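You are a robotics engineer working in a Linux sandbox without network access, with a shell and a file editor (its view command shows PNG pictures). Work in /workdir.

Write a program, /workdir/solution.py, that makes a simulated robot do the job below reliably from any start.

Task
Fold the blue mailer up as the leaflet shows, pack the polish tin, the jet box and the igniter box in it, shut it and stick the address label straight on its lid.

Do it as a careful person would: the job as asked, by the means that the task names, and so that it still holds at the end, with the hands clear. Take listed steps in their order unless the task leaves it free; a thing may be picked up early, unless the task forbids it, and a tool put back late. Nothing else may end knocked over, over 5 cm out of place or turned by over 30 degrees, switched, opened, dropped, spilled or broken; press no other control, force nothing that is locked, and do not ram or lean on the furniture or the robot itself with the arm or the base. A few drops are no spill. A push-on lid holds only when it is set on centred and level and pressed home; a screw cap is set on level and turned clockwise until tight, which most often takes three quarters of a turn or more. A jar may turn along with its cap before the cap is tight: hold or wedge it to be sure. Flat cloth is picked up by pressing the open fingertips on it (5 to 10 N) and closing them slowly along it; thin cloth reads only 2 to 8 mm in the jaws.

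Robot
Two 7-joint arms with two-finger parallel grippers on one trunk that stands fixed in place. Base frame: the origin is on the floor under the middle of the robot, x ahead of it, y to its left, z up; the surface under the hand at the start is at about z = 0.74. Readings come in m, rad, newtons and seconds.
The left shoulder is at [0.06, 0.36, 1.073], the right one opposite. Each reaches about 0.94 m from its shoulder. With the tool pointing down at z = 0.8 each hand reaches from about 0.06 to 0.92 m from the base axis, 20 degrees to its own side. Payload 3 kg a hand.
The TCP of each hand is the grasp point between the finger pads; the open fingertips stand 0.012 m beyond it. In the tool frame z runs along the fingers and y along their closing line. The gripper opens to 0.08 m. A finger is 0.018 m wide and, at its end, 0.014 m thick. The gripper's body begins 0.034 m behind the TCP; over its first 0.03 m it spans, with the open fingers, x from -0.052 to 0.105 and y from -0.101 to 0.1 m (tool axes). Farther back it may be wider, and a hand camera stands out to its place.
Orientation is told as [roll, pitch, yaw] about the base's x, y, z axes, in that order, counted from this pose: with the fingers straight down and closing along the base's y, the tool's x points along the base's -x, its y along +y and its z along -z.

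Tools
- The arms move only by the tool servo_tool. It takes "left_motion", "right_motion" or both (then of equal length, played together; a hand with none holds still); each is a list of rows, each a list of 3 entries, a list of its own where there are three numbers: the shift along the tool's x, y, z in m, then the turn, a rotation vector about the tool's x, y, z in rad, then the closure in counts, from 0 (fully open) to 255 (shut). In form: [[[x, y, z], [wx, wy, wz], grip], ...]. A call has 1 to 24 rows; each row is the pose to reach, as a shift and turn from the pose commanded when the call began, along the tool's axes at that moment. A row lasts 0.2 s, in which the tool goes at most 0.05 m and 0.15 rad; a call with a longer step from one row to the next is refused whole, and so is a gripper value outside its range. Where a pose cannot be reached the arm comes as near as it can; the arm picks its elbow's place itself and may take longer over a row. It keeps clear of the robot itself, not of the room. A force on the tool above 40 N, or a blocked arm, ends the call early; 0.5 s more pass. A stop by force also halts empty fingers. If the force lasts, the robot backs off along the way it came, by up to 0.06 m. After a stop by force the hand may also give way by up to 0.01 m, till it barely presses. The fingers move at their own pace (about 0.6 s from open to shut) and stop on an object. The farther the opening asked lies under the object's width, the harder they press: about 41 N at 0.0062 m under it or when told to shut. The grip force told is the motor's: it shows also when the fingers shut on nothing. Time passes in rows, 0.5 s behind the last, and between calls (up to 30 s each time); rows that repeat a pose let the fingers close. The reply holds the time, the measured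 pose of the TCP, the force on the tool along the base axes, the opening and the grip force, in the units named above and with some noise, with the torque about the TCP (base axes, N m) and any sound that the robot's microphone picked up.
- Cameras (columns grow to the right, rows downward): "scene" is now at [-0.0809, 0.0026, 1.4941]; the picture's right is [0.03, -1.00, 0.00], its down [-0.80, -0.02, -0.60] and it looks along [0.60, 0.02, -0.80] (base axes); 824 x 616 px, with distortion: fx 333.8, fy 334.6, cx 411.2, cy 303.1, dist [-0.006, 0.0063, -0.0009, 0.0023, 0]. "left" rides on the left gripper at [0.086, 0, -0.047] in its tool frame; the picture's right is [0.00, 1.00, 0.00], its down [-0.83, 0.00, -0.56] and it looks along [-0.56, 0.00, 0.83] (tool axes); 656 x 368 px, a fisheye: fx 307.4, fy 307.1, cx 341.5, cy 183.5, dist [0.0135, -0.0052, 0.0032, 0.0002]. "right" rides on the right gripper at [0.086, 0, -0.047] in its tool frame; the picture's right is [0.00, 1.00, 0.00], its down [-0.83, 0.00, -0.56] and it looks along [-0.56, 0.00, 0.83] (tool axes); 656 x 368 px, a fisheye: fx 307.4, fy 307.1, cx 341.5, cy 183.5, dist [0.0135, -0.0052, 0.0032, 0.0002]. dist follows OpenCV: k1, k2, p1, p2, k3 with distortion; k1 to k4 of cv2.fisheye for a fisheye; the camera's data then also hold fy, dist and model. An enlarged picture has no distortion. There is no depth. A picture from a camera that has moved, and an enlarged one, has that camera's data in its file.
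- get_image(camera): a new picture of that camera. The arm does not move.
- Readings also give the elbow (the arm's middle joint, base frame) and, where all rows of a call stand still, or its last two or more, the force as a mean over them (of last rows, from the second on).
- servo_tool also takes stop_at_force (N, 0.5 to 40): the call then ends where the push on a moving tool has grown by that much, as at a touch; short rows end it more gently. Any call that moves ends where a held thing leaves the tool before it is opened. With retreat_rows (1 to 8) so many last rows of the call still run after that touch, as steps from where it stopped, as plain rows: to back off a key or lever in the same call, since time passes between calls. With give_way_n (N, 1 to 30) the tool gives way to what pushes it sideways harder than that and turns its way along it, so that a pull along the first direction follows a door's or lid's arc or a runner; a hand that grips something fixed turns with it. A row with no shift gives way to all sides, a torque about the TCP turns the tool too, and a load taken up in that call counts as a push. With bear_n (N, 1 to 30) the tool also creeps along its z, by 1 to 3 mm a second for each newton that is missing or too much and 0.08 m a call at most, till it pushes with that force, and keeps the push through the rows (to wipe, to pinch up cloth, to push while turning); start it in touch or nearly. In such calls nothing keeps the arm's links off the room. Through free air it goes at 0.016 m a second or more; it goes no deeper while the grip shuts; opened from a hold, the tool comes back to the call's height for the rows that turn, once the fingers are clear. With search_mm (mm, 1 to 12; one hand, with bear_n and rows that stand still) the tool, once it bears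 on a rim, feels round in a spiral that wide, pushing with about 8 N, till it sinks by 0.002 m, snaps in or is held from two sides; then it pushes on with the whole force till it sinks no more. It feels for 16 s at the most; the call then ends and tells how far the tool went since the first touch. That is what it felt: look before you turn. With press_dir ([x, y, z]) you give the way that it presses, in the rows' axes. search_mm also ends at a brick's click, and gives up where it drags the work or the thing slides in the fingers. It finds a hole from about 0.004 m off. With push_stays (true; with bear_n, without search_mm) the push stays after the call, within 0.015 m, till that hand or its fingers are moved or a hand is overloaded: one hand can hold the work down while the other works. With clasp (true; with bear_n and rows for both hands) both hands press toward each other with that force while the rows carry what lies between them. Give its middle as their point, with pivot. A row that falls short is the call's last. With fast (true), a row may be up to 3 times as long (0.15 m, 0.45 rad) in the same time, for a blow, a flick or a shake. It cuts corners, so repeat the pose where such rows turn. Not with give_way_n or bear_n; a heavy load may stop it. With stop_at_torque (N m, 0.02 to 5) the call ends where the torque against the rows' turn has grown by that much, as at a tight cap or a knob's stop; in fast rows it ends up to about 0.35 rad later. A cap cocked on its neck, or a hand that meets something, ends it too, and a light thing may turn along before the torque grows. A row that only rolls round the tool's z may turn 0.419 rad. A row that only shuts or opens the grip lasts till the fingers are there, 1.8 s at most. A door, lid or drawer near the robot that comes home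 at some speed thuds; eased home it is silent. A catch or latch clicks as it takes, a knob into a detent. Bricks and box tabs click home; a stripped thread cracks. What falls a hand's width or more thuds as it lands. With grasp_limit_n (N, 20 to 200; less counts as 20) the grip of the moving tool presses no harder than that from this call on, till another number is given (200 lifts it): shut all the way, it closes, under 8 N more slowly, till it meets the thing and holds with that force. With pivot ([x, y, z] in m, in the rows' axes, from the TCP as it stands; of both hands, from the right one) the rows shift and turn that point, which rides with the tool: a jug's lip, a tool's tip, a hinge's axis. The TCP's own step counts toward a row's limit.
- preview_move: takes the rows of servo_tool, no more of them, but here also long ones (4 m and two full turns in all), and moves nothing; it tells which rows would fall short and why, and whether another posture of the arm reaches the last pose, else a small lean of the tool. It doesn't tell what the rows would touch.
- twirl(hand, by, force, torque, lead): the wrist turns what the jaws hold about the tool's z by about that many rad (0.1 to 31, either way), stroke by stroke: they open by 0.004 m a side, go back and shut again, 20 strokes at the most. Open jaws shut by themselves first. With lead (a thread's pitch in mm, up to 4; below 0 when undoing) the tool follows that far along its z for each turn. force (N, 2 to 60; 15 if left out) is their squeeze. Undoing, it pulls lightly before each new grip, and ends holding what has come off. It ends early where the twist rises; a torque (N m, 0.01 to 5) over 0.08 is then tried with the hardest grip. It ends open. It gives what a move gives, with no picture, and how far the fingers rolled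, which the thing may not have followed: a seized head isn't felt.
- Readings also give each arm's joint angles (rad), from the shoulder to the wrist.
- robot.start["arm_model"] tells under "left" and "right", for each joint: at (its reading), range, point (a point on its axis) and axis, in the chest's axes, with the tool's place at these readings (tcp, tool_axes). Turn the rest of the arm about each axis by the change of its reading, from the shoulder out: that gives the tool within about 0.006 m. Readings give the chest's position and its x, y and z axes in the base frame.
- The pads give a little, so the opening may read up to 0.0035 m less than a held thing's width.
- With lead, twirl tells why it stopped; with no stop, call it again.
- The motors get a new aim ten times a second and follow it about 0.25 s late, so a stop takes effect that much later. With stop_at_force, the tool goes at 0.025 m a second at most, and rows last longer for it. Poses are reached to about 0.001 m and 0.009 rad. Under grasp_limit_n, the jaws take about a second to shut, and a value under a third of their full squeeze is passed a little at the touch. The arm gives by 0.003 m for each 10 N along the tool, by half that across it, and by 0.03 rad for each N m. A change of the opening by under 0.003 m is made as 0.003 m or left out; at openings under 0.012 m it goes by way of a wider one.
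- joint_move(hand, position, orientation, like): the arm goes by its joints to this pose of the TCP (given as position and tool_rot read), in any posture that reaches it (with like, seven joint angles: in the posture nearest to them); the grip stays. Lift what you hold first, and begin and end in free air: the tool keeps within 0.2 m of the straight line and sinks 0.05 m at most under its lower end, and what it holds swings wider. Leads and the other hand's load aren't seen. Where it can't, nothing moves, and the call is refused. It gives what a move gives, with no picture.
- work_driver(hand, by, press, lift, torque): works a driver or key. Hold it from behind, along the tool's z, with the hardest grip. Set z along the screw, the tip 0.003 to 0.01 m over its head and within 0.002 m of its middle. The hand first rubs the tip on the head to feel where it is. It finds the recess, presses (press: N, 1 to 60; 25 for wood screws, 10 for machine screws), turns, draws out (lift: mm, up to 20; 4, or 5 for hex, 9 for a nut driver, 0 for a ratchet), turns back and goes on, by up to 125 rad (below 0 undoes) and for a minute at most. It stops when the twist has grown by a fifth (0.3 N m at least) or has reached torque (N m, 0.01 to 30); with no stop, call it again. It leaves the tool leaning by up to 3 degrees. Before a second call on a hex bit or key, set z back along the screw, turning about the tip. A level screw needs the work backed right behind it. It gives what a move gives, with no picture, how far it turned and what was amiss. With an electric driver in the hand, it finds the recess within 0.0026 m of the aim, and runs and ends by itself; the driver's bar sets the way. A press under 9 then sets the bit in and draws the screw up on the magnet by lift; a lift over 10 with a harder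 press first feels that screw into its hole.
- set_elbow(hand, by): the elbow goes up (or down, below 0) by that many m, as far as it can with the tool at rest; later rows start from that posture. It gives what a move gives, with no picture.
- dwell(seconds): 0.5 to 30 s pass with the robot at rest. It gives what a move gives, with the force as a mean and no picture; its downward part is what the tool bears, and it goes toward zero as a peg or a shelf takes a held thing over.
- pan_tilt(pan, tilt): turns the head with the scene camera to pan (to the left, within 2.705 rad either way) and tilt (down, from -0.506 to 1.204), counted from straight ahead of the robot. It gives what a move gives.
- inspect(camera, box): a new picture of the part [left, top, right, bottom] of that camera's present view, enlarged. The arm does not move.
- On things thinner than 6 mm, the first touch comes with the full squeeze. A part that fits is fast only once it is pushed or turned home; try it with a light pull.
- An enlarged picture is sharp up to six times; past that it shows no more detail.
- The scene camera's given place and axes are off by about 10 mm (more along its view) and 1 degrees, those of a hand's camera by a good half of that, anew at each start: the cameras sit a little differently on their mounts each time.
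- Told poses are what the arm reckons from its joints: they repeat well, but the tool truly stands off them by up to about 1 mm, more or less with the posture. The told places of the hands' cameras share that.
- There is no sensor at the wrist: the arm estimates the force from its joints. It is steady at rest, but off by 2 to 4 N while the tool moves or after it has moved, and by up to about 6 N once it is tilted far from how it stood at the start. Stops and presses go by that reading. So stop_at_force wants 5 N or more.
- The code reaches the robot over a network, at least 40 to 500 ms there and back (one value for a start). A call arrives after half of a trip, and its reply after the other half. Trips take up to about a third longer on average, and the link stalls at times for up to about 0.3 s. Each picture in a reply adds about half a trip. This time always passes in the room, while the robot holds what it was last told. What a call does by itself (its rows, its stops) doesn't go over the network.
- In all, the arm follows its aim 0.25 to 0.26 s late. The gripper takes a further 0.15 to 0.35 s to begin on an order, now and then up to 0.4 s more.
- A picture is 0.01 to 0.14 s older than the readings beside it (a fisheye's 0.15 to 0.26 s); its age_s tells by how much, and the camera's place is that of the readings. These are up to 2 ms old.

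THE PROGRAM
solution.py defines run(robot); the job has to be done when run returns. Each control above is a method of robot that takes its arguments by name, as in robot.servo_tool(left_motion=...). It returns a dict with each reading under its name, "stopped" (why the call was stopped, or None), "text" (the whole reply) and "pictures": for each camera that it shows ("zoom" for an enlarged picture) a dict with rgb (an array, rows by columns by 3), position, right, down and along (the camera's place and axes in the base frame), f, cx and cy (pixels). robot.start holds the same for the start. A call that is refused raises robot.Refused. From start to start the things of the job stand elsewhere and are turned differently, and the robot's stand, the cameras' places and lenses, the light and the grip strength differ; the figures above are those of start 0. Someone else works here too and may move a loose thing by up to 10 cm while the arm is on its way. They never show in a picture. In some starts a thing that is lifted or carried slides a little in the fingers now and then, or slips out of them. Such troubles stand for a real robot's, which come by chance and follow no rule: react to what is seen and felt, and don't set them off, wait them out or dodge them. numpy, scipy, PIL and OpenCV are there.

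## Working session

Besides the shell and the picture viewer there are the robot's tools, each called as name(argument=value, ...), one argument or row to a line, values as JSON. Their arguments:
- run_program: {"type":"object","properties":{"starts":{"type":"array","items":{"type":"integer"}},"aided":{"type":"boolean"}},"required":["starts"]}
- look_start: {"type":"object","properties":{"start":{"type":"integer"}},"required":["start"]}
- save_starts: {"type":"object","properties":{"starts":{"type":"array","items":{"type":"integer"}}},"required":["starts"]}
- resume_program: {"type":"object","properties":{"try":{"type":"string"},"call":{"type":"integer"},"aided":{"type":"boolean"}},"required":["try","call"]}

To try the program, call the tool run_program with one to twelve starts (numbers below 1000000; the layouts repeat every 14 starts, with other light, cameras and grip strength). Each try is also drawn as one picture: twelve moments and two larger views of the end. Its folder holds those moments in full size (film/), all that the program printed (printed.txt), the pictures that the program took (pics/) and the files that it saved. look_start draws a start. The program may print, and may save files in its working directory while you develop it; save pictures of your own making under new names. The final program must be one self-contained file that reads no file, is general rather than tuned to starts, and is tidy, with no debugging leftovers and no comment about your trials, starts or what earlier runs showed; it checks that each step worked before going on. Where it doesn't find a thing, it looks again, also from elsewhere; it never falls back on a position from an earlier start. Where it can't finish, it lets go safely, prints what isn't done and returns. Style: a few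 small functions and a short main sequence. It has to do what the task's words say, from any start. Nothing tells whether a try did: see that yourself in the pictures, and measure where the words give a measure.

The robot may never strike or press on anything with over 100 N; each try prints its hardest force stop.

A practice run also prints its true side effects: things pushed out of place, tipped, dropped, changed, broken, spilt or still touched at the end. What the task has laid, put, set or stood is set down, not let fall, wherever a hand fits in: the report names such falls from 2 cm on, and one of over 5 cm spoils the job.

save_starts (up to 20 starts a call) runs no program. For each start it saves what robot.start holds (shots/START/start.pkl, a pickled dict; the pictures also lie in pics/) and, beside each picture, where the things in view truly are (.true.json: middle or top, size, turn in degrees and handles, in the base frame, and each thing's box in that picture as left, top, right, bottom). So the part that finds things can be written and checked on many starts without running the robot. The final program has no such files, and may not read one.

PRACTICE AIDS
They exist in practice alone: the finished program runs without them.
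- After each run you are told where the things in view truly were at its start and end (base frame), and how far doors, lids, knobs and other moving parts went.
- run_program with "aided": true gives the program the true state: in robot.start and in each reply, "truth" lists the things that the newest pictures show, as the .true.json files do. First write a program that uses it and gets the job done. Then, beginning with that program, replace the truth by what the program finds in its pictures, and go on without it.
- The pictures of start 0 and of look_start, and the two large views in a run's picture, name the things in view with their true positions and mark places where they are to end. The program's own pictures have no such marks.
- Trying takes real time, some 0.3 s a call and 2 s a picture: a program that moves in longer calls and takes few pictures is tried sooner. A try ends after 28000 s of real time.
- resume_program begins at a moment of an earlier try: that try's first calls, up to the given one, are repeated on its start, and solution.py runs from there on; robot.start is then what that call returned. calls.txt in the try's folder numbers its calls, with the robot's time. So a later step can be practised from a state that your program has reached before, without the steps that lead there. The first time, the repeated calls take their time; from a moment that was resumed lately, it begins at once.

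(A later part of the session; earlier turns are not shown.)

```bash
cd /workdir; cat src/6fold.py
```

```text
# ---------------------------------------------------------------- folding the tray

def hold(job, h, spot, tool, gap, force):
    """Presses the card on the table with a hand that hovers over the spot."""
    tip = lowest(tool, gap)
    job.move(h, job.at((*spot, 60), tool, tip, gap), job.at((*spot, 15), tool, tip), job.at((*spot, 7), tool, tip))
    job.move(h, job.at((*spot, .5), tool, tip), step=.8)
    job.press(h, force)


def hold_base(job, h):
    job.move(h, job.at((55, h * 100, 120), aim(-90 * h, -22), gap=80))
    job.confirm()
    hold(job, h, (55, h * 80), aim(-90 * h, -22), 80, 20)


def hold_side(job, h):
    """Holds the blank by a side flap, out of the way of the lid and of the other hand."""
    u, v, lean, gap = (5, 197, 0, 80) if h == LEFT else (-14, -170, -12, 70)
    job.move(h, job.at((u, v + h * 20, 140), aim(-90 * h), gap=gap))
    job.confirm()
    hold(job, h, (u, v), aim(-90 * h, lean), gap, 23)


def leave(job, h):
    job.let_off(h)
    job.shift(h, (0, 0, 110))


def farther_hand(job):
    return LEFT if job.state['y'] < -30 else RIGHT


def check_hinge(job, name, expected, least, others={}):
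    job.look({**others, name: expected}, name)
    require(job.state[name] > least, f'the {name} stands at {job.state[name]:.0f} degrees only')


def raise_front(job):
    """Pushes a fingertip against the edge of the flat front wall and swings the wall up by friction."""
    h = farther_hand(job)
    tool, tip, v = aim(-90 * h), (0, h * 14, 12), h * 30
    hold_base(job, -h)
    job.move(h, job.at((-133, v, 120), tool, tip, 0), job.at((-131, v, 10), tool, tip))
    job.move(h, job.at((-131, v, 4), tool, tip))
    error = job.tip(h, tip) - (-131, v, 4)
    at = lambda place: job.at(place - error, tool, tip)
    job.move(h, at((-131, v, 2)))
    job.move(h, at((-131, v, -2.5)), step=.6)
    error[2] -= job.tip(h, tip)[2] - .3
    job.move(h, at((-131, v, 4)), at((-131, v, 4)), at((-131, v, 1.3)))
    job.move(h, at((-117.3, v, 1.3)), step=1)
    hinge = (job.tip(h, tip)[0] + 62.5, v)
    job.move(h, at(swing(hinge, (-1, 0), 58.3, 0) - 3 * UP), step=.8)
    angles = (0, 2.7, 6.7, 12.6, 20.8, 29, 37.3, 45.5, 53.8, 62, 70, 72)
    job.move(h, *[at(swing(hinge, (-1, 0), 58.3, a) + min(a, 10) * .15 * UP) for a in angles])
    job.move(h, job.at((-125, v, 60), tool, tip), step=10)
    job.shift(h, (0, 0, 70))
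    leave(job, -h)
    check_hinge(job, 'front wall', 33, 22)


def pinch_front(job, h, v):
    """Takes the leaning front wall between half open jaws, sets it upright and grips it."""
    start, tool = swing((-61.5, v), (-1, 0), 62.5, job.state['front wall']) + (8, 0, -12), aim(-90 * h)
    job.move(h, job.at(start + 100 * UP, tool, gap=40), job.at(start + 45 * UP, tool))
    job.move(h, job.at(start, tool), job.at(start + (11, 0, 0), tool), job.at((-76, v, 38), aim(-90 * h, -10)),
             job.at((-61.5, v, 42), aim(-90 * h, -20)), step=8)
    job.grip(h, 3, 'front wall')


def slide(job, h, place, lift=0):
    """Takes the mailer to a place by the card that the hand grips."""
    start, box = job.goal[h], job.box
    job.state.update(place)
    end = box.carry(job.box, start)
    job.move(h, *[(pose[0] + z * UP, *pose[1:]) for pose, z in ((start, lift), (end, lift), (end, lift / 2))], step=15)
    job.move(h, end, step=2)


def crease_back(job):
    """Draws the blank to where there is room, holds its back wall down and swings the base up by the front wall."""
    h, place = farther_hand(job), clearest(job, ROOM_OPEN)
    tool, holder, v = aim(-90 * h, -20), aim(180, -24, -8 * h), h * 80
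    hold_base(job, -h)
    pinch_front(job, h, v)
    job.let_off(-h)
    job.move(-h, job.at((60, -h * 150, 140), aim(90 * h, -22)))
    slide(job, h, place)
    job.move(-h, job.at((80, -h * 150, 140), aim(135 * h, -24), gap=0), job.at((110, -h * 150, 140), holder))
    hold(job, -h, (85, -h * 88), holder, 0, 18)
    at = lambda a: job.at(swing((61.5, v), (-1, 0), 123, a) + 1.5 * UP, turn('y', a / 5) @ tool, TIP - 40.5 * tool[2])
    job.move(h, *[at(a) for a in (*range(5, 81, 5), *range(72, 34, -8))])
    job.let_off(-h, job.box.axes @ (10, 0, 28))
    job.move(-h, job.at((130, -h * 270, 130), aim(180)))
    job.move(h, *[at(a) for a in (30, 24, 18, 12, 7, 4, 2.5, 1.5)])
    job.move(h, job.at((-66, v, 40), tool, gap=40))
    job.move(h, job.at((-95, v, 32), aim(-90 * h)), job.at((-100, v, 100), aim(-90 * h)), step=15)
    job.play({k: [job.at((0, k * 260, 200), aim(-90 * k))] for k in NAME})
    check_hinge(job, 'back wall', 28, 18, {'front wall': 50})


def lid_pose(job, h, rest, angle, by=(0, 0, 0)):
    """The pose in which one finger bears the tuck flap with the back wall at this angle."""
    depth = np.interp(angle, [rest, rest + 25, 90], [26, 12, 22])
    tool = turn('y', np.interp(angle, [95, 140], [2, 15])) @ aim(-90 * h, np.interp(angle, [95, 140], [-18, 0]))
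    place = swing((61.5, h * 48), (1, 0), 238, angle) + swing((0, 0), (1, 0), -depth, max(angle, 90))
    return job.at(place + by, tool, (0, h * 40, 12), 80)


def push_lid(job, h, top):
    """Swings the lid up by the tip of its tuck flap, which ends between the open jaws."""
    rest = min(job.state['back wall'], 64)
    job.move(h, job.at((100, h * 130, 270), aim(-90 * h)), *[lid_pose(job, h, rest, rest, by) for by in ((22, 0, 60), (22, 0, 0), (6, 0, -4))])
    job.move(h, *[lid_pose(job, h, rest, a) for a in (*np.arange(rest, rest + 16, 2), *np.arange(rest + 16, top, 5), top)])
    return rest


def overfold_back(job):
    """Folds the back wall far over, so that it springs back less."""
    hold_side(job, LEFT)
    rest = push_lid(job, RIGHT, 140)
    job.move(RIGHT, *[lid_pose(job, RIGHT, rest, a) for a in range(132, 60, -8)], *[lid_pose(job, RIGHT, rest, 64, (22, 0, z)) for z in (0, 50)])
    job.move(RIGHT, job.at((60, -220, 280), aim(70)))
    leave(job, LEFT)
    check_hinge(job, 'back wall', 62, 38)


def on_ear(hinge, h, sense, angle, reach, tool):
    """Where the fingertip is that holds an upright ear at this angle; sense is the way it turns."""
    along = turn('z', sense * angle) @ (0, h, 0)
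    return behind(hinge + reach * along, sense * np.cross(UP, along), tool)


def fold_back_ear(job, h):
    def at(a, by=(0, 0, 0)):
        gap, hinge = np.interp(a, [40, 90], [80, 46]), (np.interp(a, [0, 40, 90, 150], [76, 68, 74, 82]), h * 95, 26)
        tool = aim(-h * np.interp(a, [0, 80], [70, 0]), np.interp(a, [0, 120], [-18, -10]), -h * np.interp(a, [60, 120], [0, 10]))
        return job.at(on_ear(hinge, h, h, a, np.interp(a, [0, 90, 140], [48, 44, 38]), tool) + by, tool, finger(h, gap), gap)
    ear = f'{NAME[h]} back ear'
    hold_side(job, -h)
    job.move(h, *[at(-8, (24, h * v, z)) for v, z in ((80, 170), (45, 90), (35, 30), (30, -2), (0, -2))])
    job.move(h, *[at(a) for a in range(-8, 171, 12)], at(170, (10, 0, 0)), step=12)
    job.move(h, at(150, (0, 0, 5)), at(130, (-3, 0, 15)), at(130, (-15, 0, 70)), step=15)
    job.move(h, job.at((-20, h * 170, 140), aim(0)))
    leave(job, -h)
    check_hinge(job, ear, 92, 70, {'back wall': 45})


def overfold_front(job, h=LEFT):
    """Folds the front wall far over and holds it there, so that it stays upright."""
    tool, tip, hinge = aim(0, 6, -h * 4), (-9, -h * 14, 12), (-61.5, h * 60)

    def at(a, by=(0, 0, 0)):
        place = swing(hinge, (-1, 0), 62.5, a) - (1.5, 0, 7) if a <= 90 else swing(hinge, (-1, 0), 56, a - 2) + 1.5 * UP
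        return job.at(place + by, tool, tip)
    hold_side(job, -h)
    job.move(h, *[job.at(place, tool, tip, 0) for place in ((-90, h * 110, 130), (-117, h * 60, 70), (-117, h * 60, 34))])
    job.move(h, *[at(a) for a in range(54, 139, 6)], step=12)
    job.move(h, at(138, (3, 0, -20)), step=2)
    job.robot.dwell(seconds=3)
    job.move(h, *[at(a) for a in range(138, 70, -9)], job.at((-85, h * 80, 110), tool, tip), step=12)
    leave(job, -h)
    check_hinge(job, 'front wall', 87, 80, {'left front ear': -15, 'right front ear': -15})


def fold_front_ear(job, h):
    """Starts the ear with the near finger, sweeps it in with the far one, then squeezes it against the front wall."""
    def at(a, side, by=(0, 0, 0)):
        tool, hinge = aim(-h * 90, np.interp(a, [90, 130], [-20, -12])), (-63.5, h * 95, np.interp(a, [60, 110], [12, 26]))
        return job.at(on_ear(hinge, h, -h, a, np.interp(a, [0, 90, 140], [46, 44, 40]), tool) + by, tool, finger(side * h, 50), 50)
    squeeze = lambda gap, u=-66, z=26: job.at((u + gap / 2, h * 60, z), aim(-h * 90, -12), gap=gap)
    ear = f'{NAME[h]} front ear'
    hold_side(job, -h)
    job.move(h, at(-20, -1, (-10, h * 20, 110)), at(-20, -1, (-12, h * 5, 50)), at(-20, -1, (-12, 0, 0)))
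    job.move(h, *[at(a, -1) for a in range(-20, 81, 10)], at(60, -1, (0, h * 36, 0)), at(25, 1, (0, h * 20, 0)), step=13)
    job.move(h, *[at(a, 1) for a in range(30, 141, 10)], step=12)
    job.move(h, *[squeeze(gap, -69) for gap in (40, 34, 28, 22, 17, 13)], *[squeeze(13)] * 3, step=6)
    job.move(h, *[squeeze(gap) for gap in (20, 28, 36, 44, 52, 60, 70, 80, 80)], squeeze(80, -77, 30), squeeze(80, -80, 90), step=15)
    leave(job, -h)
    check_hinge(job, ear, 90, 70, {'front wall': 86})


def on_flap(job, h, gap=None, by=(0, 0, 0)):
    """The pose around the tuck flap of the upright lid."""
    return job.at(np.add((61.5, h * 48, 207), by), aim(-90 * h, -25), gap=gap)


def clamp_flap(job, h):
    job.grip(h, 3, 'tuck flap')
    job.shift(h, -3.5 * UP)


def raise_lid(job, h):
    """Sets the lid upright by its tuck flap, grips that and presses the mailer on the table with it."""
    hold_side(job, -h)
    push_lid(job, h, 86)
    job.move(h, *[on_flap(job, h, gap, (-max(gap / 2 - 4, 0), 0, 0)) for gap in (80, 60, 40, 24, 12, 12, 0)], step=6)
    clamp_flap(job, h)
    job.state['back wall'] = 89
    leave(job, -h)


def grip_flap(job, h):
    job.move(h, job.at((20, h * 200, 290), aim(-60 * h), gap=50))
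    job.confirm()
    job.move(h, on_flap(job, h, 50, (-1.5, h * 27, 63)), on_flap(job, h, 50, (-1.5, 0, 0)))
    clamp_flap(job, h)


def drop_flap(job, h):
    job.move(h, on_flap(job, h, by=UP), step=3)
    job.jaws(h, 50)
    job.move(h, on_flap(job, h, by=(0, h * 27, 63)), job.at((20, h * 260, 270), aim(-60 * h)))


def lift_side(job, h, tilt=13):
    """Tilts the mailer with the hand at the tuck flap, gets a finger under the side flap and swings that upright."""
    box, held = job.box, job.goal[-h]
    tilted = lambda a: box.turned((0, -h * 98, 0), 'x', h * a)

    def under(a, lean=0, by=(0, 0, 0)):
        place = swing((-25, h * 98.3), (0, h), np.interp(a, [0, 45, 90], [131.7, 133, 131]), a) + 1.5 * UP
        return tilted(lean).pose(place + turn('x', -h * lean) @ by, aim(0, 0, -h * np.interp(a, [0, 90], [30, 15])), (0, -h * 14, 0), 0)
    job.move(-h, *[box.carry(tilted(a), held) for a in (*range(1, tilt, 4), tilt, tilt)])
    require(job.measured(-h)[0][2] > job.goal[-h][0][2] + 1.4, 'the mailer does not stand on its edge')
    job.move(h, under(-7, tilt, (0, h * 30, 110)), under(-7, tilt, (0, h * 22, 0)), under(-7, tilt))
    job.move(h, *[under(a, tilt) for a in range(-4, 25, 4)], step=8)
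    shares = np.linspace(.2, 1, 5)
    job.play({h: [under(24 + 26 * k, tilt * (1 - k)) for k in shares], -h: [box.carry(tilted(tilt * (1 - k)), held) for k in shares]})
    job.move(h, *[under(a) for a in range(55, 91, 5)], step=10)


def astride_wall(job, h, width, z, gap):
    return job.at((-25, h * (100 - width / 2), z), aim(0), gap=gap)


def roll_wall(job, h):
    """Rolls the inner wall over with one finger while the other comes down outside."""
    def at(a):
        tool = aim(0, 0, -h * np.interp(a, [90, 150, 200, 240], [15, 8, 8, 0]))
        card = swing((-25, h * (98.3 if a <= 180 else 91.5)), (0, h), np.interp(a, [90, 180, 181, 270], [54, 48, 41, 38]), a) + 64.6 * UP
        place = behind(card, (0, -h * sin(a), cos(a)), tool)
        gap = max(105 - h * place[1], 0)
        return job.at(place, tool, finger(-h, gap), gap)
    job.move(h, *[at(a) for a in range(100, 241, 10)], astride_wall(job, h, 29, 27, 30), step=10)


def squeeze_wall(job, h):
    """Loosens the jaws and shuts them again; tells whether the inner wall now lies against the outer one."""
    width = min(job.opening(h), 20)
    job.move(h, *[astride_wall(job, h, width + 4, 24, width + 4)] * 4, *[astride_wall(job, h, max(width - 4, 9), 24, 0)] * 6, step=1.2)
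    return job.holds(h, 8.7)


def latch_wall(job, h):
    """Works the tabs of the inner wall over the base, holds them over their slots and presses them home with the palm."""
    at = lambda *pose: astride_wall(job, h, *pose)
    job.clicks = 0
    require(any(squeeze_wall(job, h) for _ in range(8)), f'the {NAME[h]} inner wall is not rolled in')
    for z, gap in ((24, 9), (24, 8.8), (19.5, 0)) * 5:
        with contextlib.suppress(Trouble):
            job.move(h, *[at(9, z, 14)] * 3, *[at(9, z, gap)] * 5, step=1.2)
            if gap == 0 or job.read(h, 'grip_force') < 12:
                job.move(h, at(9, 14.5, gap), *[at(9, 12.5, 13)] * 2, step=.7)
                if job.clicks:
                    break
    require(job.clicks, f'the tabs of the {NAME[h]} wall did not click home')
    job.move(h, at(9, 22, 13), *[at(36, 24, 40)] * 2, at(36, 100, 40), job.at((-45, h * 200, 150), aim(0)), step=20)


def fold_side(job, h):
    if h == LEFT:
        raise_lid(job, -h)
    else:
        move_box(job, -h, ROOM_HALF)
        grip_flap(job, -h)
    lift_side(job, h)
    roll_wall(job, h)
    latch_wall(job, h)
    job.park(h)
    drop_flap(job, -h)
    upright = ('wall', 'wall top', 'inner wall', 'front ear', 'back ear')
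    job.state.update({'front wall': 89, **{f'{NAME[h]} {name}': 90 for name in upright}})
    job.look({'back wall': 90})


def move_box(job, h, room, berth=0):
    place = clearest(job, room, berth)
    if np.linalg.norm([(place[key] - job.state[key]) * weight for key, weight in (('x', 1), ('y', 1), ('yaw', 4))]) > 20:
        grip_flap(job, h)
        slide(job, h, place, lift=11)
        drop_flap(job, h)
        job.look()
        require(np.hypot(place['x'] - job.state['x'], place['y'] - job.state['y']) < 20, 'the mailer did not come along')
```

```bash
cd /workdir; cat src/7pack.py src/8main.py
```

```text
# ---------------------------------------------------------------- packing

LOOSE = {'x': 10, 'y': 10, 'z': 8, 'yaw': 10, 'pitch': 6, 'roll': 6}


def find(job, h, names):
    """Searches the table from the head, and for what is missed there with a hand's camera."""
    view, found = job.zoom(job.box.out((60, 0, 0)), 620), {}
    for name in names:
        state = spot(job, name, view)
        state = state and spot(job, name, job.zoom(frame(state).origin, 170), state)
        for v in (300, 420, 120):
            state = state or spot(job, name, view_from_above(job, h, (40, h * v), 20, 400))
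        require(state, f'the {name} is not in sight')
        found[name] = state
    return found


def grip_axes(name, items):
    """The tool's axes that keep the fingers off the other items, leaning out where the item lies near the shoulder."""
    (length, width), centre = THINGS[name][1:3], frame(items[name]).origin
    others = np.vstack([outline(other, state) for other, state in items.items() if other != name] + [np.zeros(3)]) - centre

    def cost(yaw):
        clearance = (np.abs(others @ turn('z', yaw))[:, :2] - (9, width + 22)).max(1).min()
        return 20 * max(8 - clearance, 0) + abs(yaw + 30)
    yaw = (items[name]['yaw'] + 135) % 180 - 135 if length > width else min(range(-120, 60, 10), key=cost)
    out = (centre - (60, 360, 0)) * (1, 1, 0)
    lean = np.clip((345 - np.linalg.norm(out)) / 4, 0, 14)
    return Rotation.from_rotvec(np.cross(out, UP) / np.linalg.norm(out) * -np.radians(lean)).as_matrix() @ aim(yaw)


def approach(job, h, name, items):
    """Comes over an item and measures its place with two cameras, again if it turns out to lie elsewhere."""
    for _ in range(4):
        before, tool = frame(items[name]).origin, grip_axes(name, items)
        job.move(h, *[(before - 100 * tool[:, 2], tool, 2 * THINGS[name].width + 18)] * 2)
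        views = [job.picture(NAME[h]), job.zoom(before, 170)]
        state = spot(job, name, views[0], items[name]) or spot(job, name, views[1], items[name])
        require(state, f'the {name} is gone')
        items[name] = fit(state['shape'], views, state, LOOSE, (10, 6, 4, 3, 3))
        if np.linalg.norm(frame(items[name]).origin - before) < 20:
            return
    raise Trouble(f'the {name} does not lie still')


def pick(job, h, name):
    items = find(job, h, [item for item in ITEMS if item in job.loose])
    approach(job, h, name, items)
    tool, place = grip_axes(name, items), frame(items[name]).out((0, 0, -8.5)) - 1.5 * UP
    at = lambda z: (place + z * UP - tool @ TIP, tool, None)
    job.move(h, at(60), at(25), at(15), at(6))
    job.move(h, at(0), step=.8, stop_at_force=7)
    if job.reply['stopped']:
        job.shift(h, 2 * UP)
    job.grip(h, 2 * THINGS[name].width - 1.3, name)
    job.move(h, at(max(job.state['z'] + 45 - place[2], 20)), step=15)


def put_in(job, h, name):
    """Carries the item low to the mailer, lifts it over the wall and sets it down, unless it slips out on the way."""
    width, (v, roll, _) = 2 * THINGS[name].width, ITEMS[name]
    tool, low = aim(0, 0, roll), 16 if roll else 21.5
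    job.move(h, job.at((-5, job.tip(h, TIP)[1], 45), aim(0)), job.at((-5, 200, 45), aim(0)), step=30)
    require(job.holds(h, width - 1.3), f'the {name} slipped out')
    job.confirm()
    job.move(h, *[job.at(place, aim(0)) for place in ((-3, 165, 50), (0, 150, 86), (0, 42, 86), (0, 30, 56))], job.at((0, v, 50), tool), step=30)
    if job.holds(h, width - 1.3):
        job.move(h, job.at((0, v, 36), tool), step=20)
        job.move(h, job.at((0, v, low), tool), step=1.2, stop_at_force=9)
        job.jaws(h, width + 7)
    job.move(h, job.at((0, v, 50), tool), job.at((0, v, 90), aim(0)), step=25)


def pack(job, name, h=LEFT):
    move_box(job, h, ROOM_PACK, 90)
    pick(job, h, name)
    put_in(job, h, name)
    job.move(h, *[job.at((-10, 0, 150), aim(0), gap=80)] * 4, step=25)
    view = job.picture(NAME[h])
    inside = view.colours(view.project(job.state, job.box.out(ground((5, 0, 20), 84, 2)[20:-20])))
    job.move(h, job.at((-20, 220, 190), aim(0)))
    job.look()
    require((ITEMS[name][2](inside) > 0).mean() > .006, f'the {name} is not in the mailer')
    job.loose.remove(name)


# ---------------------------------------------------------------- shutting

def on_wing(job, h, u, gap, out=0):
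    return job.at((u, h * (63 + out), 146), aim(-90 * h, -72), gap=gap)


def squeeze_wing(job, h):
    """Sweeps a wing of the upright lid round with one finger and squeezes it flat against the lid."""
    tool = aim(-90 * h, -72)

    def at(a, by=(0, 0, 0)):
        card = (61.5, h * 87, 146) + np.interp(a, [0, 90, 140], [42, 40, 36]) * np.array([-sin(a), h * cos(a), 0])
        return job.at(behind(card, (-cos(a), -h * sin(a), 0), tool) + by, tool, finger(-h, 50), 50)
    job.move(h, job.at((70, h * 250, 210), aim(-90 * h, -30), gap=50), at(-12, (0, h * 50, 35)), at(-12))
    job.move(h, *[at(a) for a in range(-6, 141, 8)], step=10)
    job.move(h, *[on_wing(job, h, max(48.3 + gap * .233, 63 - gap / 2), gap) for gap in (44, 38, 32, 26, 20, 14, 14, 8, 8, 8)], step=6)
    job.move(h, *[on_wing(job, h, 61.5, 0)] * 4)
    require(job.holds(h, 5.5), f'the {NAME[h]} wing is not folded flat')


def free_wing(job, h, lid=0):
    at = lambda gap, out=0: job.box.carry(tipped(job, lid), on_wing(job, h, (66 if gap < 14 else 69) - gap / 2, gap, out))
    job.move(h, *[at(gap) for gap in (12, 12, 20, 28, 36, 44, 50, 50)], at(50, 45), step=8)
    job.shift(h, job.box.axes @ (0, h * 45, 70))
    job.move(h, job.at((40, h * 260, 230), aim(-80 * h, -30)))


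def fold_wing(job, h):
    grip_flap(job, -h)
    squeeze_wing(job, h)
    free_wing(job, h)
    drop_flap(job, -h)
    job.state[f'{NAME[h]} wing'] = 97
    job.look()


def tipped(job, lid):
    return job.box.turned((61.5, 0, 64.5), 'y', -lid)


def wedge_axes(h, upright=50):
    """The tool's axes in the frame of the tipped lid, for a hand that is upright when the lid is tipped that far."""
    return turn('y', upright) @ aim(-90 * h, -5)


def on_lid(job, h, lid, gap, upright=50):
    """The pose with the far fingertip on the lid; at a gap of 53 the near one holds the tuck flap at 110 degrees."""
    return tipped(job, lid).pose((63, h * 10, 133), wedge_axes(h, upright), (0, h * gap / 2, 12), gap)


def fold_tuck(job, h, lid):
    def at(a, by=(0, 0, 0)):
        card = (61.5, h * 10, 184.1) + np.interp(a, [0, 100], [45, 35]) * np.array([-sin(a), 0, cos(a)])
        return tipped(job, lid).pose(behind(card, (-cos(a), 0, -sin(a)), wedge_axes(h)) + by, wedge_axes(h), finger(-h, 78), 78)
    job.move(h, at(-10, (35, 0, 40)), at(-10))
    job.move(h, *[at(a) for a in range(0, 101, 10)], step=10)
    job.move(h, *[on_lid(job, h, lid, gap) for gap in (62, 57, 53, 53)], step=10)


def shut(job, h=LEFT, lid=30):
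    """One hand folds the second wing and tips the lid by it, the other folds the tuck flap and steers it in."""
    grip_flap(job, h)
    squeeze_wing(job, -h)
    drop_flap(job, h)
    held = job.goal[-h]
    job.move(-h, *[job.box.carry(tipped(job, a), held) for a in range(5, lid + 1, 5)], step=10)
    fold_tuck(job, h, lid)
    free_wing(job, -h, lid)
    job.move(h, *[on_lid(job, h, a, 53) for a in (*range(lid + 4, 60, 4), *range(60, 69))])
    job.move(h, *[on_lid(job, h, 68, 53 + k * 3.25, 50 + k * 2.2) for k in range(1, 9)], *[on_lid(job, h, a, 79, a) for a in range(69, 90)])
    job.shift(h, -6 * UP, step=.8)
    height = job.tip(h, TIP)[2]
    job.shift(h, 50 * UP, step=10)
    job.state.update({f'{NAME[-h]} wing': 100, 'tuck flap': 89, 'lid': 91})
    job.look()
    require(height < 69, 'the lid did not go home')


# ---------------------------------------------------------------- labelling

PINCH = turn('y', -40) @ aim(-90, 62)


def measure_label(job, h):
    """The label's frame, as the hand's camera sees it from close above."""
    state = find(job, h, ['label'])['label']
    job.move(h, *[(frame(state).origin + 130 * UP, aim(20, 10), 30)] * 2)
    view = job.picture(NAME[h])
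    view.rgb *= 1.25 / np.nanpercentile(view.colours(view.project(state, ground(frame(state).origin, 30, 3)))[..., 0], 75)
    state = fit(LABEL, [view], state, {'x': 10, 'y': 10, 'z': 4, 'yaw': 6}, (16, 12, 8, 6, 4, 3, 3))
    require(support(LABEL, view, state) > .4, 'the label is not where it seemed to be')
    return frame(state)


def on_label(label, u, z, gap):
    return label.pose((u, -16, z), PINCH, (0, -gap / 2, 2), gap)


def peel_label(job, h):
    """Lifts the label's free end with the lower finger, pinches it and peels it off."""
    label = measure_label(job, h)
    require(np.linalg.norm(job.box.into(label.origin)[:2]) > 110, 'the label is no longer on its feeder')
    at = lambda u, z, gap: on_label(label, u, z, gap)
    job.move(h, label.pose((-20, -20, 135), aim(0, 0, 50)), at(-76, 70, 30), at(-70, 15, 30))
    job.move(h, at(-52, -4, 30), step=8)
    job.move(h, at(-45, 0, 30), at(-43, 10, 30), at(-38, 22, 30), at(-35.5, 26, 30), step=4)
    job.move(h, *[at(-35.5, 26, gap) for gap in (24, 18, 12, 6, 0, 0, 0, 0)])
    job.move(h, at(-28, 45, 0), at(-22, 70, 0), at(-22, 110, 0), step=8)


def lay_label(job, h, label):
    """Lays the hanging label down far end first; the other hand pins that end before the jaws let go."""
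    at = lambda u, z, gap=0: on_label(label, u, z, gap)
    tool = aim(90 * h, -25)
    pin = lambda v, z: label.pose((34, -h * v, z), tool, lowest(tool), 0)
    job.move(h, at(-8, 110))
    job.move(h, at(-8, 80), step=10)
    job.move(h, at(-8, 74), at(-18, 63), at(-28, 50), at(-36, 35), step=3)
    job.move(-h, pin(200, 150), pin(90, 90), pin(12, 30))
    job.move(-h, pin(12, 4), step=8)
    job.move(-h, pin(12, -2), step=1.5)
    job.move(h, at(-40, 26), *[at(-40, 26, gap) for gap in (6, 12, 18, 24, 24, 24)], at(-50, 24, 24), at(-66, 24, 24), step=3)
    job.shift(h, label.axes @ (-25, -60, 70))
    job.shift(h, label.axes @ (60, -110, 50))
    job.shift(-h, 30 * UP)


def dab_label(job, h, label):
    at = lambda u, z: label.pose((u, 0, z), aim(0), gap=30)
    job.move(h, at(40, 25))
    for u in range(40, -41, -16):
        job.move(h, at(u, 6), at(u, 1))
        job.move(h, at(u, -6 + u / 40), step=2)
        job.move(h, at(u, 6))
    job.move(h, at(-40, 60))


def stick_label(job, h=RIGHT):
    peel_label(job, h)
    label = Frame(job.box.out((0, -20, 66)), job.box.axes)
    lay_label(job, h, label)
    dab_label(job, -h, label)
    job.look()
    seen = measure_label(job, h)
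    job.park()
    require((np.abs(job.box.into(seen.origin) - (0, -20, 65)) < (13, 20, 6)).all(), 'the label is not in its place on the shut lid')
    require(abs(seen.axes[:, 0] @ job.box.axes[:, 1]) < sin(5), 'the label is not straight')


# ---------------------------------------------------------------- the job

STEPS = [('find the blank', survey),
         ('raise the front wall', raise_front),
         ('raise the back wall', crease_back),
         ('fold the back wall over', overfold_back),
         ('fold the right back ear in', fold_back_ear, RIGHT),
         ('fold the left back ear in', fold_back_ear, LEFT),
         ('fold the front wall over', overfold_front),
         ('fold the left front ear in', fold_front_ear, LEFT),
         ('fold the right front ear in', fold_front_ear, RIGHT),
         ('fold the left side wall', fold_side, LEFT),
         ('fold the right side wall', fold_side, RIGHT),
         *[(f'pack the {name}', pack, name) for name in ITEMS],
         ('set the mailer clear of the label feeder', move_box, LEFT, ROOM_SHUT),
         ('fold the left wing in', fold_wing, LEFT),
         ('shut the lid', shut),
         ('stick the label on', stick_label)]


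def let_go(job):
    """Sets down an item that a hand holds, opens the jaws and draws both hands clear."""
    for h in sorted(NAME, key=lambda h: -job.goal[h][0][2]):
        with contextlib.suppress(Trouble, job.robot.Refused):
            if job.gap[h] == 0 and job.opening(h) > 20:
                job.shift(h, (TABLE + 15 - job.goal[h][0][2]) * UP, step=5, stop_at_force=8)
            elif job.read(h, 'force')[2] > 5:
                job.let_off(h, job.read(h, 'force')[2] * .35 * UP)
            if job.opening(h) > 1:
                job.jaws(h, min(job.opening(h) + (10 if job.opening(h) > 20 else 35), 80))
            job.shift(h, -70 * job.goal[h][1][:, 2], step=10)
            job.shift(h, (0, h * 30, max(TABLE + 270 - job.goal[h][0][2], 1)))
            job.park(h)


def attempt(job, step, *args):
    """Does a step, and after trouble lets go, looks again and repeats it."""
    for again in range(5):
        try:
            if again and step is not survey:
                job.look()
            step(job, *args)
            return True
        except (Trouble, job.robot.Refused) as trouble:
            print('Trouble:', trouble)
            let_go(job)
    return False


def run(robot):
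    job = Job(robot)
    for i, (_, *step) in enumerate(STEPS):
        if not attempt(job, *step):
            print('Not done:', ', '.join(text for text, *_ in STEPS[i:]))
            return
    print('The mailer is folded, packed, shut and labelled.')
```

```bash
cd /workdir; cat dev/shim.py; cat dev/dry2.py; ls runs | tail -15
```

```text
# ======== development shim
import pickle, sys, time
LOG = {'calls': [], 'looks': [], 'steps': []}
SHORT = lambda n: ''.join(w[0] for w in n.split()).upper() if n != 'lid' else 'lid'
class Spy:
    def __init__(s, robot):
        s.r, s.n, s.truth, s.start, s.Refused = robot, (RESUME or {}).get('call', 0), {}, robot.start, robot.Refused
    def __getattr__(s, name):
        def call(**o):
            r = getattr(s.r, name)(**o); s.n += 1; f = sys._getframe(1); where = []
            while f and f.f_code.co_name not in ('attempt', 'run'):
                if f.f_code.co_name not in ('send', 'play', 'move', 'shift', 'jaws', 'grip', '<listcomp>', '<lambda>', 'picture', 'zoom'): where.append(f'{f.f_code.co_name}:{f.f_lineno}')
                f = f.f_back
            if r.get('truth') and r.get('pictures'): s.truth = {t['name'].replace('blue mailer ', '').replace('lid wing', 'wing').replace('outer ', ''): t for t in r['truth']}
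            more = [m for m in r['text'].split('head pan')[-1].split('\n')[1:] if 'stops so far' not in m and m.strip()] if name == 'servo_tool' else []
            if r.get('stopped') and 'left the tool' not in r['stopped']: print('  STOP', s.n, where[:2], r['stopped'][11:45])
            elif more and not r.get('stopped') and 'click' not in more[0]: print('  NOTE', s.n, where[:2], ' | '.join(more)[:200])
            LOG['calls'].append(dict(n=s.n, name=name, where=where, box=dict(JOB[0].state) if JOB else {}, options={k: v for k, v in o.items() if 'motion' not in k}, hands=[k[0] for k in o if 'motion' in k], more=more, rows={k: v for k, v in o.items() if 'motion' in k}, goal=JOB and dict(JOB[0].goal), tail=r['text'][-400:],
                                     truth=s.truth if r.get('pictures') else None, **{k: v for k, v in r.items() if k not in ('pictures', 'text', 'truth')}))
            return r
        return call
JOB, LAST = [], [0]
def versus(job):
    T, s = job.robot.truth, job.state; m = T.get('blue mailer'); now = np.array([s['x'], s['y'], s['yaw']]); out = '(%.0f %.0f %.0f)' % tuple(now) if (abs(now - LAST[0]) > (5, 5, 2)).any() else ''; LAST[0] = now
    e = m and np.array([s['x'] - m['centre'][0] * 1000, s['y'] - m['centre'][1] * 1000, s['z'] - 740, s['yaw'] - m['yaw'] - 90])
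    if m and (abs(e) > (2.3, 2.3, 1.2, 1)).any(): out += ' ERR %.1f %.1f z%.1f y%.1f' % tuple(e)
    return out + ' ' + ' '.join('%s=%.0f/%.0f' % (SHORT(n), s.get(n, 0), t['now']) for n, t in T.items() if 'now' in t and abs(s.get(n, 0) - t['now']) > 3.5)
_look = Job.look
def look(job, hinges={}, doubtful=None):
    before = dict(job.state); _look(job, hinges, doubtful); T = job.robot.truth
    LOG['looks'].append(dict(n=job.robot.n, before=before, hinges=dict(hinges), doubtful=doubtful, after=dict(job.state), truth=T, white=dict(job.white)))
    print('', versus(job), *['%s%.0f' % (SHORT(n), job.state[n]) for n in hinges], end=';')
    if ASSIST and 'blue mailer' in T:
        m = T['blue mailer']; true = dict(x=m['centre'][0] * 1000, y=m['centre'][1] * 1000, yaw=m['yaw'] + 90)
        if max(abs(true[k] - job.state[k]) * w for k, w in (('x', 1), ('y', 1), ('yaw', 2))) > 3: job.state.update(true); print('  ASSISTED')
        job.state.update({n: T[n]['now'] if n in T else a for n, a in hinges.items()})
Job.look = look
_send = Arms.send
def send(job, paths, options):
    try: return _send(job, paths, options)
    except Trouble as e:
        if 'short' in str(e):
            for h, path in paths.items():
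                print('  SHORT', job.robot.n, LOG['calls'][-1]['where'][:2], NAME[h], 'at', job.box.into(job.measured(h)[0]).round(), 'for', job.box.into(path[-1][0]).round(), job.read(h, 'joint angles').round(2), job.reply['text'].split('head pan')[-1].split('\n', 1)[-1][:300])
                job.goal[h] = job.measured(h); near = int(np.argmin([np.linalg.norm(p[0] - job.goal[h][0]) for p in path]))
                print('   ', job.robot.preview_move(**{f'{NAME[h]}_motion': job.rows(h, path[near:])})['text'][:330])
        raise
Arms.send = send
_attempt = attempt
def attempt(job, step, *args):
    i = [tuple(s[1:]) == (step, *args) for s in STEPS].index(True)
    if RESUME and i < RESUME['step'] or i > UPTO: return True
    if not JOB:
        JOB.append(job)
        if RESUME:
            job.loose, job.clutter = RESUME['loose'], np.array(RESUME['clutter'])
            job.state, job.white, job.gap = RESUME['state'], {k: np.array(v) for k, v in RESUME['white'].items()}, RESUME['gap']
            job.overview = View({**{k: np.array(v) if isinstance(v, list) else v for k, v in RESUME['overview'].items()}, 'rgb': np.zeros((616, 824, 3))}, 'scene')
    LOG['steps'].append(dict(step=i, call=job.robot.n, state=dict(job.state), white=dict(job.white), gap=dict(job.gap), loose=list(job.loose), clutter=None if job.clutter is None else job.clutter.round(), overview=job.overview and {k: v for k, v in job.overview.picture.items() if k != 'rgb'}))
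    print('\n' * (i % 6 == 0) + ' #%d@%d' % (i, job.robot.n), end=''); first = len(LOG['calls'])
    if TRIES == 1:
        try: step(job, *args); ok = True
        except (Trouble, job.robot.Refused) as e: print('Trouble:', e); ok = False; job.zoom(job.box.out((40, 0, 40)), 310); print('  at', versus(job))
    else: ok = _attempt(job, step, *args)
    if step is survey: print('', versus(job), end='')
    F = [(np.linalg.norm(c[n + '_force']), c['n'], c['where'][0]) for c in LOG['calls'][first:] for n in NAME.values() if n + '_force' in c]
    if F and max(F)[0] > 31: print(' force %.0f at %d %s' % max(F))
    return ok
_run = run
def run(robot):
    try: _run(Spy(robot))
    finally: pickle.dump(LOG, open('log.pkl', 'wb'))
def probe(job, tag, *spots):
    T = {}
    for at in spots: job.zoom(job.box.out(at), 125); T.update(job.robot.truth)
    m = T.get('blue mailer'); B = job.box
    print('   ', tag, m and '%s y%.0f' % (B.into(np.array(m['centre']) * 1000).round(), m['yaw'] + 90 - job.state['yaw']) or '', *['%s=%.1f' % (SHORT(n), t['now']) for n, t in sorted(T.items()) if abs(t.get('now', 0)) > 1.5],
          *['%s%s z%.1f' % (NAME[h][0], (job.read(h, 'force') @ B.axes).round(), job.tip(h, TIP)[2]) for h in NAME])
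_measure_label = measure_label
def measure_label(job, h):
    F = _measure_label(job, h); t = job.robot.truth.get('address label'); yaw = np.degrees(np.arctan2(F.axes[1, 0], F.axes[0, 0]))
    print(' label', job.box.into(F.origin).round(), round(yaw - job.state['yaw'], 1), t and 'err %s %.1f' % ((F.origin - np.array(t['centre']) * 1000).round(1), yaw - 90 - t['yaw']), end=''); return F
"""Kinematic dry run of src/*: python3 dev/dry2.py [layouts] ; vision is real on the start picture where possible."""
import sys, io, os, contextlib, inspect as insp
sys.path.insert(0, '/workdir/dev')
exec(open('/workdir/dev/chk.py').read())
from multiprocessing import Pool
SRC = ''.join(open(f).read() for f in sorted(glob.glob('/workdir/src/*.py')))
KIDS = {'FW': ['LFE', 'RFE'], 'BW': ['LBE', 'RBE', 'lid'], 'lid': ['TF', 'LLW', 'RLW'], 'LOW': ['LWT'], 'LWT': ['LIW'], 'ROW': ['RWT'], 'RWT': ['RIW']}
ABBR = lambda n: {'lid': 'lid', 'left wall': 'LOW', 'right wall': 'ROW', 'left wing': 'LLW', 'right wing': 'RLW'}.get(n) or ''.join(w[0] for w in n.split()).upper()
MOVING = {'raise_front': ['FW'], 'crease_back': ['FW', 'base', 'LOW', 'ROW'], 'overfold_back': ['BW'], 'fold_back_ear': ['BW'], 'overfold_front': ['FW'], 'fold_front_ear': ['FW'], 'raise_lid': ['BW'], 'lift_side': ['hOW', 'lid'], 'roll_wall': ['hOW', 'hFE'], 'drop_flap': ['TF'], 'dab_label': ['lid'],
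          'fold_side': ['hOW'], 'squeeze_wing': ['hLW'], 'free_wing': ['lid'], 'shut': ['lid'], 'pack': ['polish tin', 'jet box', 'igniter box'], 'stick_label': ['address label'], 'slide': ['base', 'FW', 'BW', 'LOW', 'ROW']}
class Fake:
    Refused = RuntimeError
    def __init__(s, k, env):
        s.k, s.env = k, env; st, T = load(k); s.T = T; s.start = st; s.M, s.arms, _ = layout(k)
        s.q = {h: s.arms[h].q0.copy() for h in NAME}; s.cmd = {h: Rig(s).goal[h] for h in NAME}; s.gap = {h: 80 for h in NAME}; s.bad = {}; s.done = dict(s.cmd); s.rows = 0; s.calls = 0; s.props = {}
        for n in ('polish tin', 'jet box', 'igniter box', 'address label'):
            t = T[n]; c = np.array(t['centre']) * 1000; X = turn('z', t['yaw']); a, b = np.array(t['size'][:2]) * 500
            s.props[n] = (geo.ring(27, (-8.5, 8.5)) if 'tin' in n else geo.box((-a, a), (-b, b), (-.3, .3) if 'label' in n else (-8.5, 8.5))) @ X.T + c
        s.props['feeder'] = geo.box((-60, 60), (-24, 94), (-75, 0)) @ X.T + c
        t = T.get('mailer leaflet') or dict(centre=list(s.M.origin / 1000 + [.48, 0, 0]), yaw=-90); c = np.array([*t['centre'][:2], .74]) * 1000; X = turn('z', t['yaw'])
        s.props['leaflet'] = np.vstack([geo.box((-210, 210), (-96, 96), (0,)), geo.box((-210, 210), (38,), (265,))]) @ X.T + c
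        t = T.get('spares board') or dict(centre=np.array(T['igniter box']['centre']) + [.008, 0, 0], yaw=T['igniter box']['yaw']); c = np.array([*t['centre'][:2], .74]) * 1000
        s.props['board'] = geo.box((-65, 65), (-125, 125), (0, 9)) @ turn('z', t['yaw']).T + c
    def reply(s):
        r = dict(s.start, text='head pan click', stopped=None)
        for h, n in NAME.items():
            p, R = s.cmd[h]; r[n + '_position'] = list(p / 1000); r[n + '_tool_rot'] = list(Rot.from_matrix(R @ DOWN).as_euler('xyz')); r[n + '_opening'] = s.gap[h] / 1000; r[n + '_joint angles'] = list(s.q[h])
        r['pictures'] = dict(s.start['pictures'], zoom=s.start['pictures']['scene']); return r
    def flag(s, kind, value, note=''):
        if (s.where, kind) not in s.bad or value < s.bad[s.where, kind][0]: s.bad[s.where, kind] = (value, note)
    def servo_tool(s, left_motion=None, right_motion=None, **o):
        F = [f for f in insp.stack(0) if f.filename == 'sol' and f.function not in ('send', 'play', 'move', 'shift', 'jaws', 'run', 'attempt')]
        s.where = '>'.join(f'{f.function}:{f.lineno}' for f in F[::-1][:3]); job = s.job; B = job.box
        hide = [n.replace('h', NAME[f.frame.f_locals.get('h', 1)][0].upper(), 1) if n[0] == 'h' else n for f in F for n in MOVING.get(f.function, [])]
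        for n in hide: hide += KIDS.get(n, [])
        S = {n: v for n, v in geo.solids({ABBR(k): v for k, v in job.state.items() if k in s.env['MAILER'].panels}).items() if n not in hide}
        S.update({n: B.into(v) for n, v in s.props.items() if n not in hide and n not in s.gone})
        rows = {h: m for h, m in ((LEFT, left_motion), (RIGHT, right_motion)) if m}; base = dict(s.cmd); n = len(next(iter(rows.values()))); s.calls += 1; s.rows += n
        assert n <= 24; json.dumps(rows); json.dumps(o)
        for i in range(n):
            moved = False
            for h, m in rows.items():
                p0, R0 = base[h]; s.cmd[h] = p, R = p0 + R0 @ m[i][0] * 1000, R0 @ Rot.from_rotvec(m[i][1]).as_matrix(); s.gap[h] = 80 * (1 - m[i][2] / 255); assert 0 <= m[i][2] <= 255, s.where
                if np.linalg.norm(p - s.done[h][0]) + 300 * np.linalg.norm(R - s.done[h][1]) > (14 if i < n - 1 else 1):
                    s.q[h], e, mg = s.arms[h].ik(p / 1000, R, s.q[h], 12); s.done[h] = p, R; moved = True
                    if e > 1e-3: s.flag(NAME[h][0] + ' UNREACH', -round(e * 1000), f'j{mg.argmin() + 1}')
                    elif mg.min() < .25: s.flag(NAME[h][0] + ' joint', round(mg.min(), 2), f'j{mg.argmin() + 1}')
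            if not moved: continue
            C = {h: caps(s.arms[h], s.q[h]) for h in NAME}
            d = min((round(seg(*a[:2], *b[:2]) - a[2] - b[2]), n1 + '/' + n2) for n1, a in C[LEFT].items() for n2, b in C[RIGHT].items())
            if d[0] < 22: s.flag('arms', d[0], d[1])
            H = {h: geo.place(geo.hand_parts(s.gap[h]), B.into(s.cmd[h][0]), B.axes.T @ s.cmd[h][1]) for h in NAME}
            if d[0] < 70:
                for dd, a, b in geo.clear(H[LEFT], H[RIGHT], 8):
                    if b != 'table': s.flag('hands', round(dd), a + '/' + b)
            for h in rows:
                if s.cmd[h][0][2] < 1100:
                    for dd, a, b in geo.clear(H[h], S, 3):
                        if a[:3] != 'pad' or dd < -4.5 or b in s.props: s.flag(f'{NAME[h][0]} {a}/{b}', round(dd))
        return s.reply()
    def joint_move(s, hand, like, **o):
        h = LEFT if hand == 'left' else RIGHT; s.q[h] = s.arms[h].ik(s.cmd[h][0] / 1000, s.cmd[h][1], np.array(like, float), 30)[0]; return s.reply()
    def __getattr__(s, name): return lambda **o: s.reply()
def one(k):
    E = {}; exec(compile(SRC, 'sol', 'exec'), E); f = Fake(k, E); f.gone = []; T = f.T; J = E['Job']; job = f.job = J(f); places = []
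    true = lambda n, dz=0, dy=0: job.placed(*(np.array(T[n]['centre']) * 1000 + [0, 0, dz]), T[n]['yaw'] + dy)
    job.overview = v = job.picture('scene'); st, _ = E['search'](E['MAILER'], v, dict(x=500, y=0, z=740, yaw=0), 400, range(-21, 22, 3))
    M = f.M; st = dict(x=M.origin[0], y=M.origin[1], z=740, yaw=M.yaw)
    cal = E['fit'](E['MAILER'], [v], st, {k: 10 if k[1] < 3 else 1 for k in E['MOUNTS']}, (20, 12, 8, 6, 4, 3, 2)); job.state = dict(cal)
    pts = E['clutter'](job, v); pts = pts[(pts[:, 0] < M.origin[0] + 450)]
    def survey(job):
        job.park()
        for h in NAME:
            [E['view_from_above'](job, h, (70, h * v), yaw, height) for v, yaw, height in eval(re.search(r'height in (\(.*\))\]', SRC)[1])]; job.park(h)
        job.clutter = E['clutter'](job, None)
    E['STEPS'][0] = ('survey', survey); E['clutter'] = lambda job, view: np.vstack([f.props[n][f.props[n][:, 2] < 742][[0, 1, 3, 2, 0]][i:i + 2].T.dot([np.linspace(0, 1, 90), np.linspace(1, 0, 90)]).T for n in ('feeder', 'board', 'leaflet') for i in range(4)] + [[(M.origin[0] - 155, y, 740) for y in range(-500, 500, 2)]])
    E['spot'] = lambda job, name, view, near=None: {**(true('address label', 0, 90) if name == 'label' else true(name, 8.5) if name not in f.gone else job.placed(*job.box.origin)), 'shape': 0}
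    E['search'] = lambda shape, view, state, *a: (true('address label', 0, 90) if shape is E['LABEL'] else state, 1); E['fit'] = lambda shape, views, state, *a: state; E['support'] = lambda *a: 1
    J.look = lambda job, hinges={}, d=None: (job.park(), job.state.update(hinges)); J.holds = lambda *a: True; J.zoom = lambda *a: v; J.picture = lambda *a: v
    pick, clearest = E['pick'], E['clearest']; E['pick'] = lambda job, h, name: (pick(job, h, name), f.gone.append(name)); E['clearest'] = lambda *a: (places.append(clearest(*a)), places[-1])[1]
    E['require'] = lambda *a: None
    for text, step, *args in E['STEPS']:
        step(job, *args)
    return f.bad, f.calls, f.rows, [M.origin[:2].round().tolist() + [M.yaw]] + [[round(v) for v in p.values()] for p in places]
if __name__ == '__main__':
    ks = [int(a) for a in sys.argv[1:]] or list(range(14))
    with Pool(2) as P: res = P.map(one, ks)
    agg = {}
    for k, (bad, c, r, places) in zip(ks, res):
        print(k, *places)
        for key, (v, note) in bad.items(): agg.setdefault(key, []).append((v, k, note))
    for (where, kind), L in agg.items():
        L.sort(); print(where, kind, L[0][0], L[0][2], 'in', ','.join(str(k) for _, k, _ in L) if len(L) < len(ks) else 'all')
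    print('calls, rows', res[0][1:3])
115_start34
116_start29
117_start29
118_start29
119_start29
120_start29
121_start35
121_start36
121_start37
121_start38
121_start39
121_start40
121_start41
121_start42
122_start40
```

```bash
cd /workdir; cat dev/c.py; cat dev/r.py; cat dev/sub.py; python3 dev/c.py 121_start40 63 75
```

```text
"""c.py RUN first last : calls in the mailer's frame"""
import sys; exec(open('/workdir/dev/v.py').read()); np.set_printoptions(precision=1, suppress=True, linewidth=200)
d = sorted(glob.glob('/workdir/runs/' + sys.argv[1] + '*'))[-1]; L = pickle.load(open(d + '/log.pkl', 'rb'))
for c in L['calls']:
    if (sys.argv[2].isdigit() and int(sys.argv[2]) <= c['n'] <= int(sys.argv[3]) or not sys.argv[2].isdigit() and any(sys.argv[2] in w for w in c["where"])) and c['hands'] and 'yaw' in c['box']:
        B = frame(c['box']); o = []
        for n in ('left', 'right'):
            R = Rotation.from_euler('xyz', c[n + '_tool_rot']).as_matrix() @ DOWN; F = np.array(c[n + '_force']) @ B.axes
            if n[0] in c['hands'] or np.linalg.norm(F) > 6: o.append('%s %s F%s o%.1f' % (n[0].upper() if n[0] in c['hands'] else n[0], B.into(np.array(c[n + '_position']) * 1000 + R @ TIP), F.round(), c[n + '_opening'] * 1000))
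        print(c['n'], c['where'][0], *o, *c['more'][:1] if not c['stopped'] else ['STOP'])
"""helpers for logged runs"""
import pickle, glob, json, sys, os
for f in sorted(glob.glob('/workdir/src/*.py')): exec(compile(open(f).read(), f, 'exec'))
exec(open('/workdir/dev/v.py').read().split('\n', 2)[2]); np.set_printoptions(precision=2, suppress=True, linewidth=200)
class Run:
    def __init__(s, pat):
        s.d = sorted(glob.glob('/workdir/runs/' + pat + '*'))[-1]; s.L = pickle.load(open(s.d + '/log.pkl', 'rb')); s.C = {c['n']: c for c in s.L['calls']}
        s.files = sorted(glob.glob(s.d + '/pics/*.png'), key=lambda f: int(os.path.basename(f).split('_')[0]))
        s.pc = [c['n'] for c in s.L['calls'] if c['name'] in ('get_image', 'inspect')]; s.files = s.files[-len(s.pc):]
        s.white = s.L['steps'][-1]['white']
    def view(s, n):
        f = s.files[s.pc.index(n)]; p = json.load(open(f[:-3] + 'json')); p['rgb'] = cv2.imread(f)[..., ::-1]; cam = f.split('_')[-1][:-4].replace('zoom', 'scene')
        return View(p, cam, np.array(s.white[cam]))
    def calls(s, name, kind=None): return [n for n, c in s.C.items() if any(name in w for w in c['where']) and (kind is None or c['name'] == kind)]
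    def job(s, n):
        j = Job.__new__(Job); j.state = dict(s.C[n]['box']); j.white = s.white; j.zoom = lambda *a: s.view(n); return j
def sub(f,*pairs):
    f=__import__('glob').glob('/workdir/'+f+'*')[0]; s=open(f).read()
    for a,b in zip(pairs[::2],pairs[1::2]):
        assert s.count(a)==1,(f,s.count(a),a); s=s.replace(a,b)
    open(f,'w').write(s)
64 hold_side:588 L [  4.8 217.2 140.1] F[2. 1. 0.] o79.6
66 hold:574 L [  5.5 197.2   6.4] F[-0.  1.  1.] o79.6
67 hold:575 L [  5.5 197.    3.8] F[-3.  2. 11.] o79.6
68 press:413 L [  5.6 197.    3.6] F[-7.  2. 24.] o79.6
69 push_lid:682 l [  5.7 197.    3.6] F[-6.  3. 21.] o79.6 R [240.2 -48.   77.7] F[1. 0. 1.] o79.9
70 push_lid:683 R [-61.9 -49.3 203.7] F[0. 1. 2.] o79.9 STOP
71 let_go:1131 R [-61.7 -49.2 204.3] F[ 0. -0.  2.] o79.9
72 let_go:1132 R [-53.5 -62.4 272.7] F[-0. -0. -1.] o79.9
73 let_go:1133 R [-49.2 -91.6 273.3] F[0. 0. 0.] o79.9
74 park:421 R [  44.3 -462.4  306.8] F[-0.  1.  0.] o79.9
75 let_go:1131 L [  6.  196.6   3.9] F[1. 1. 0.] o79.6
```

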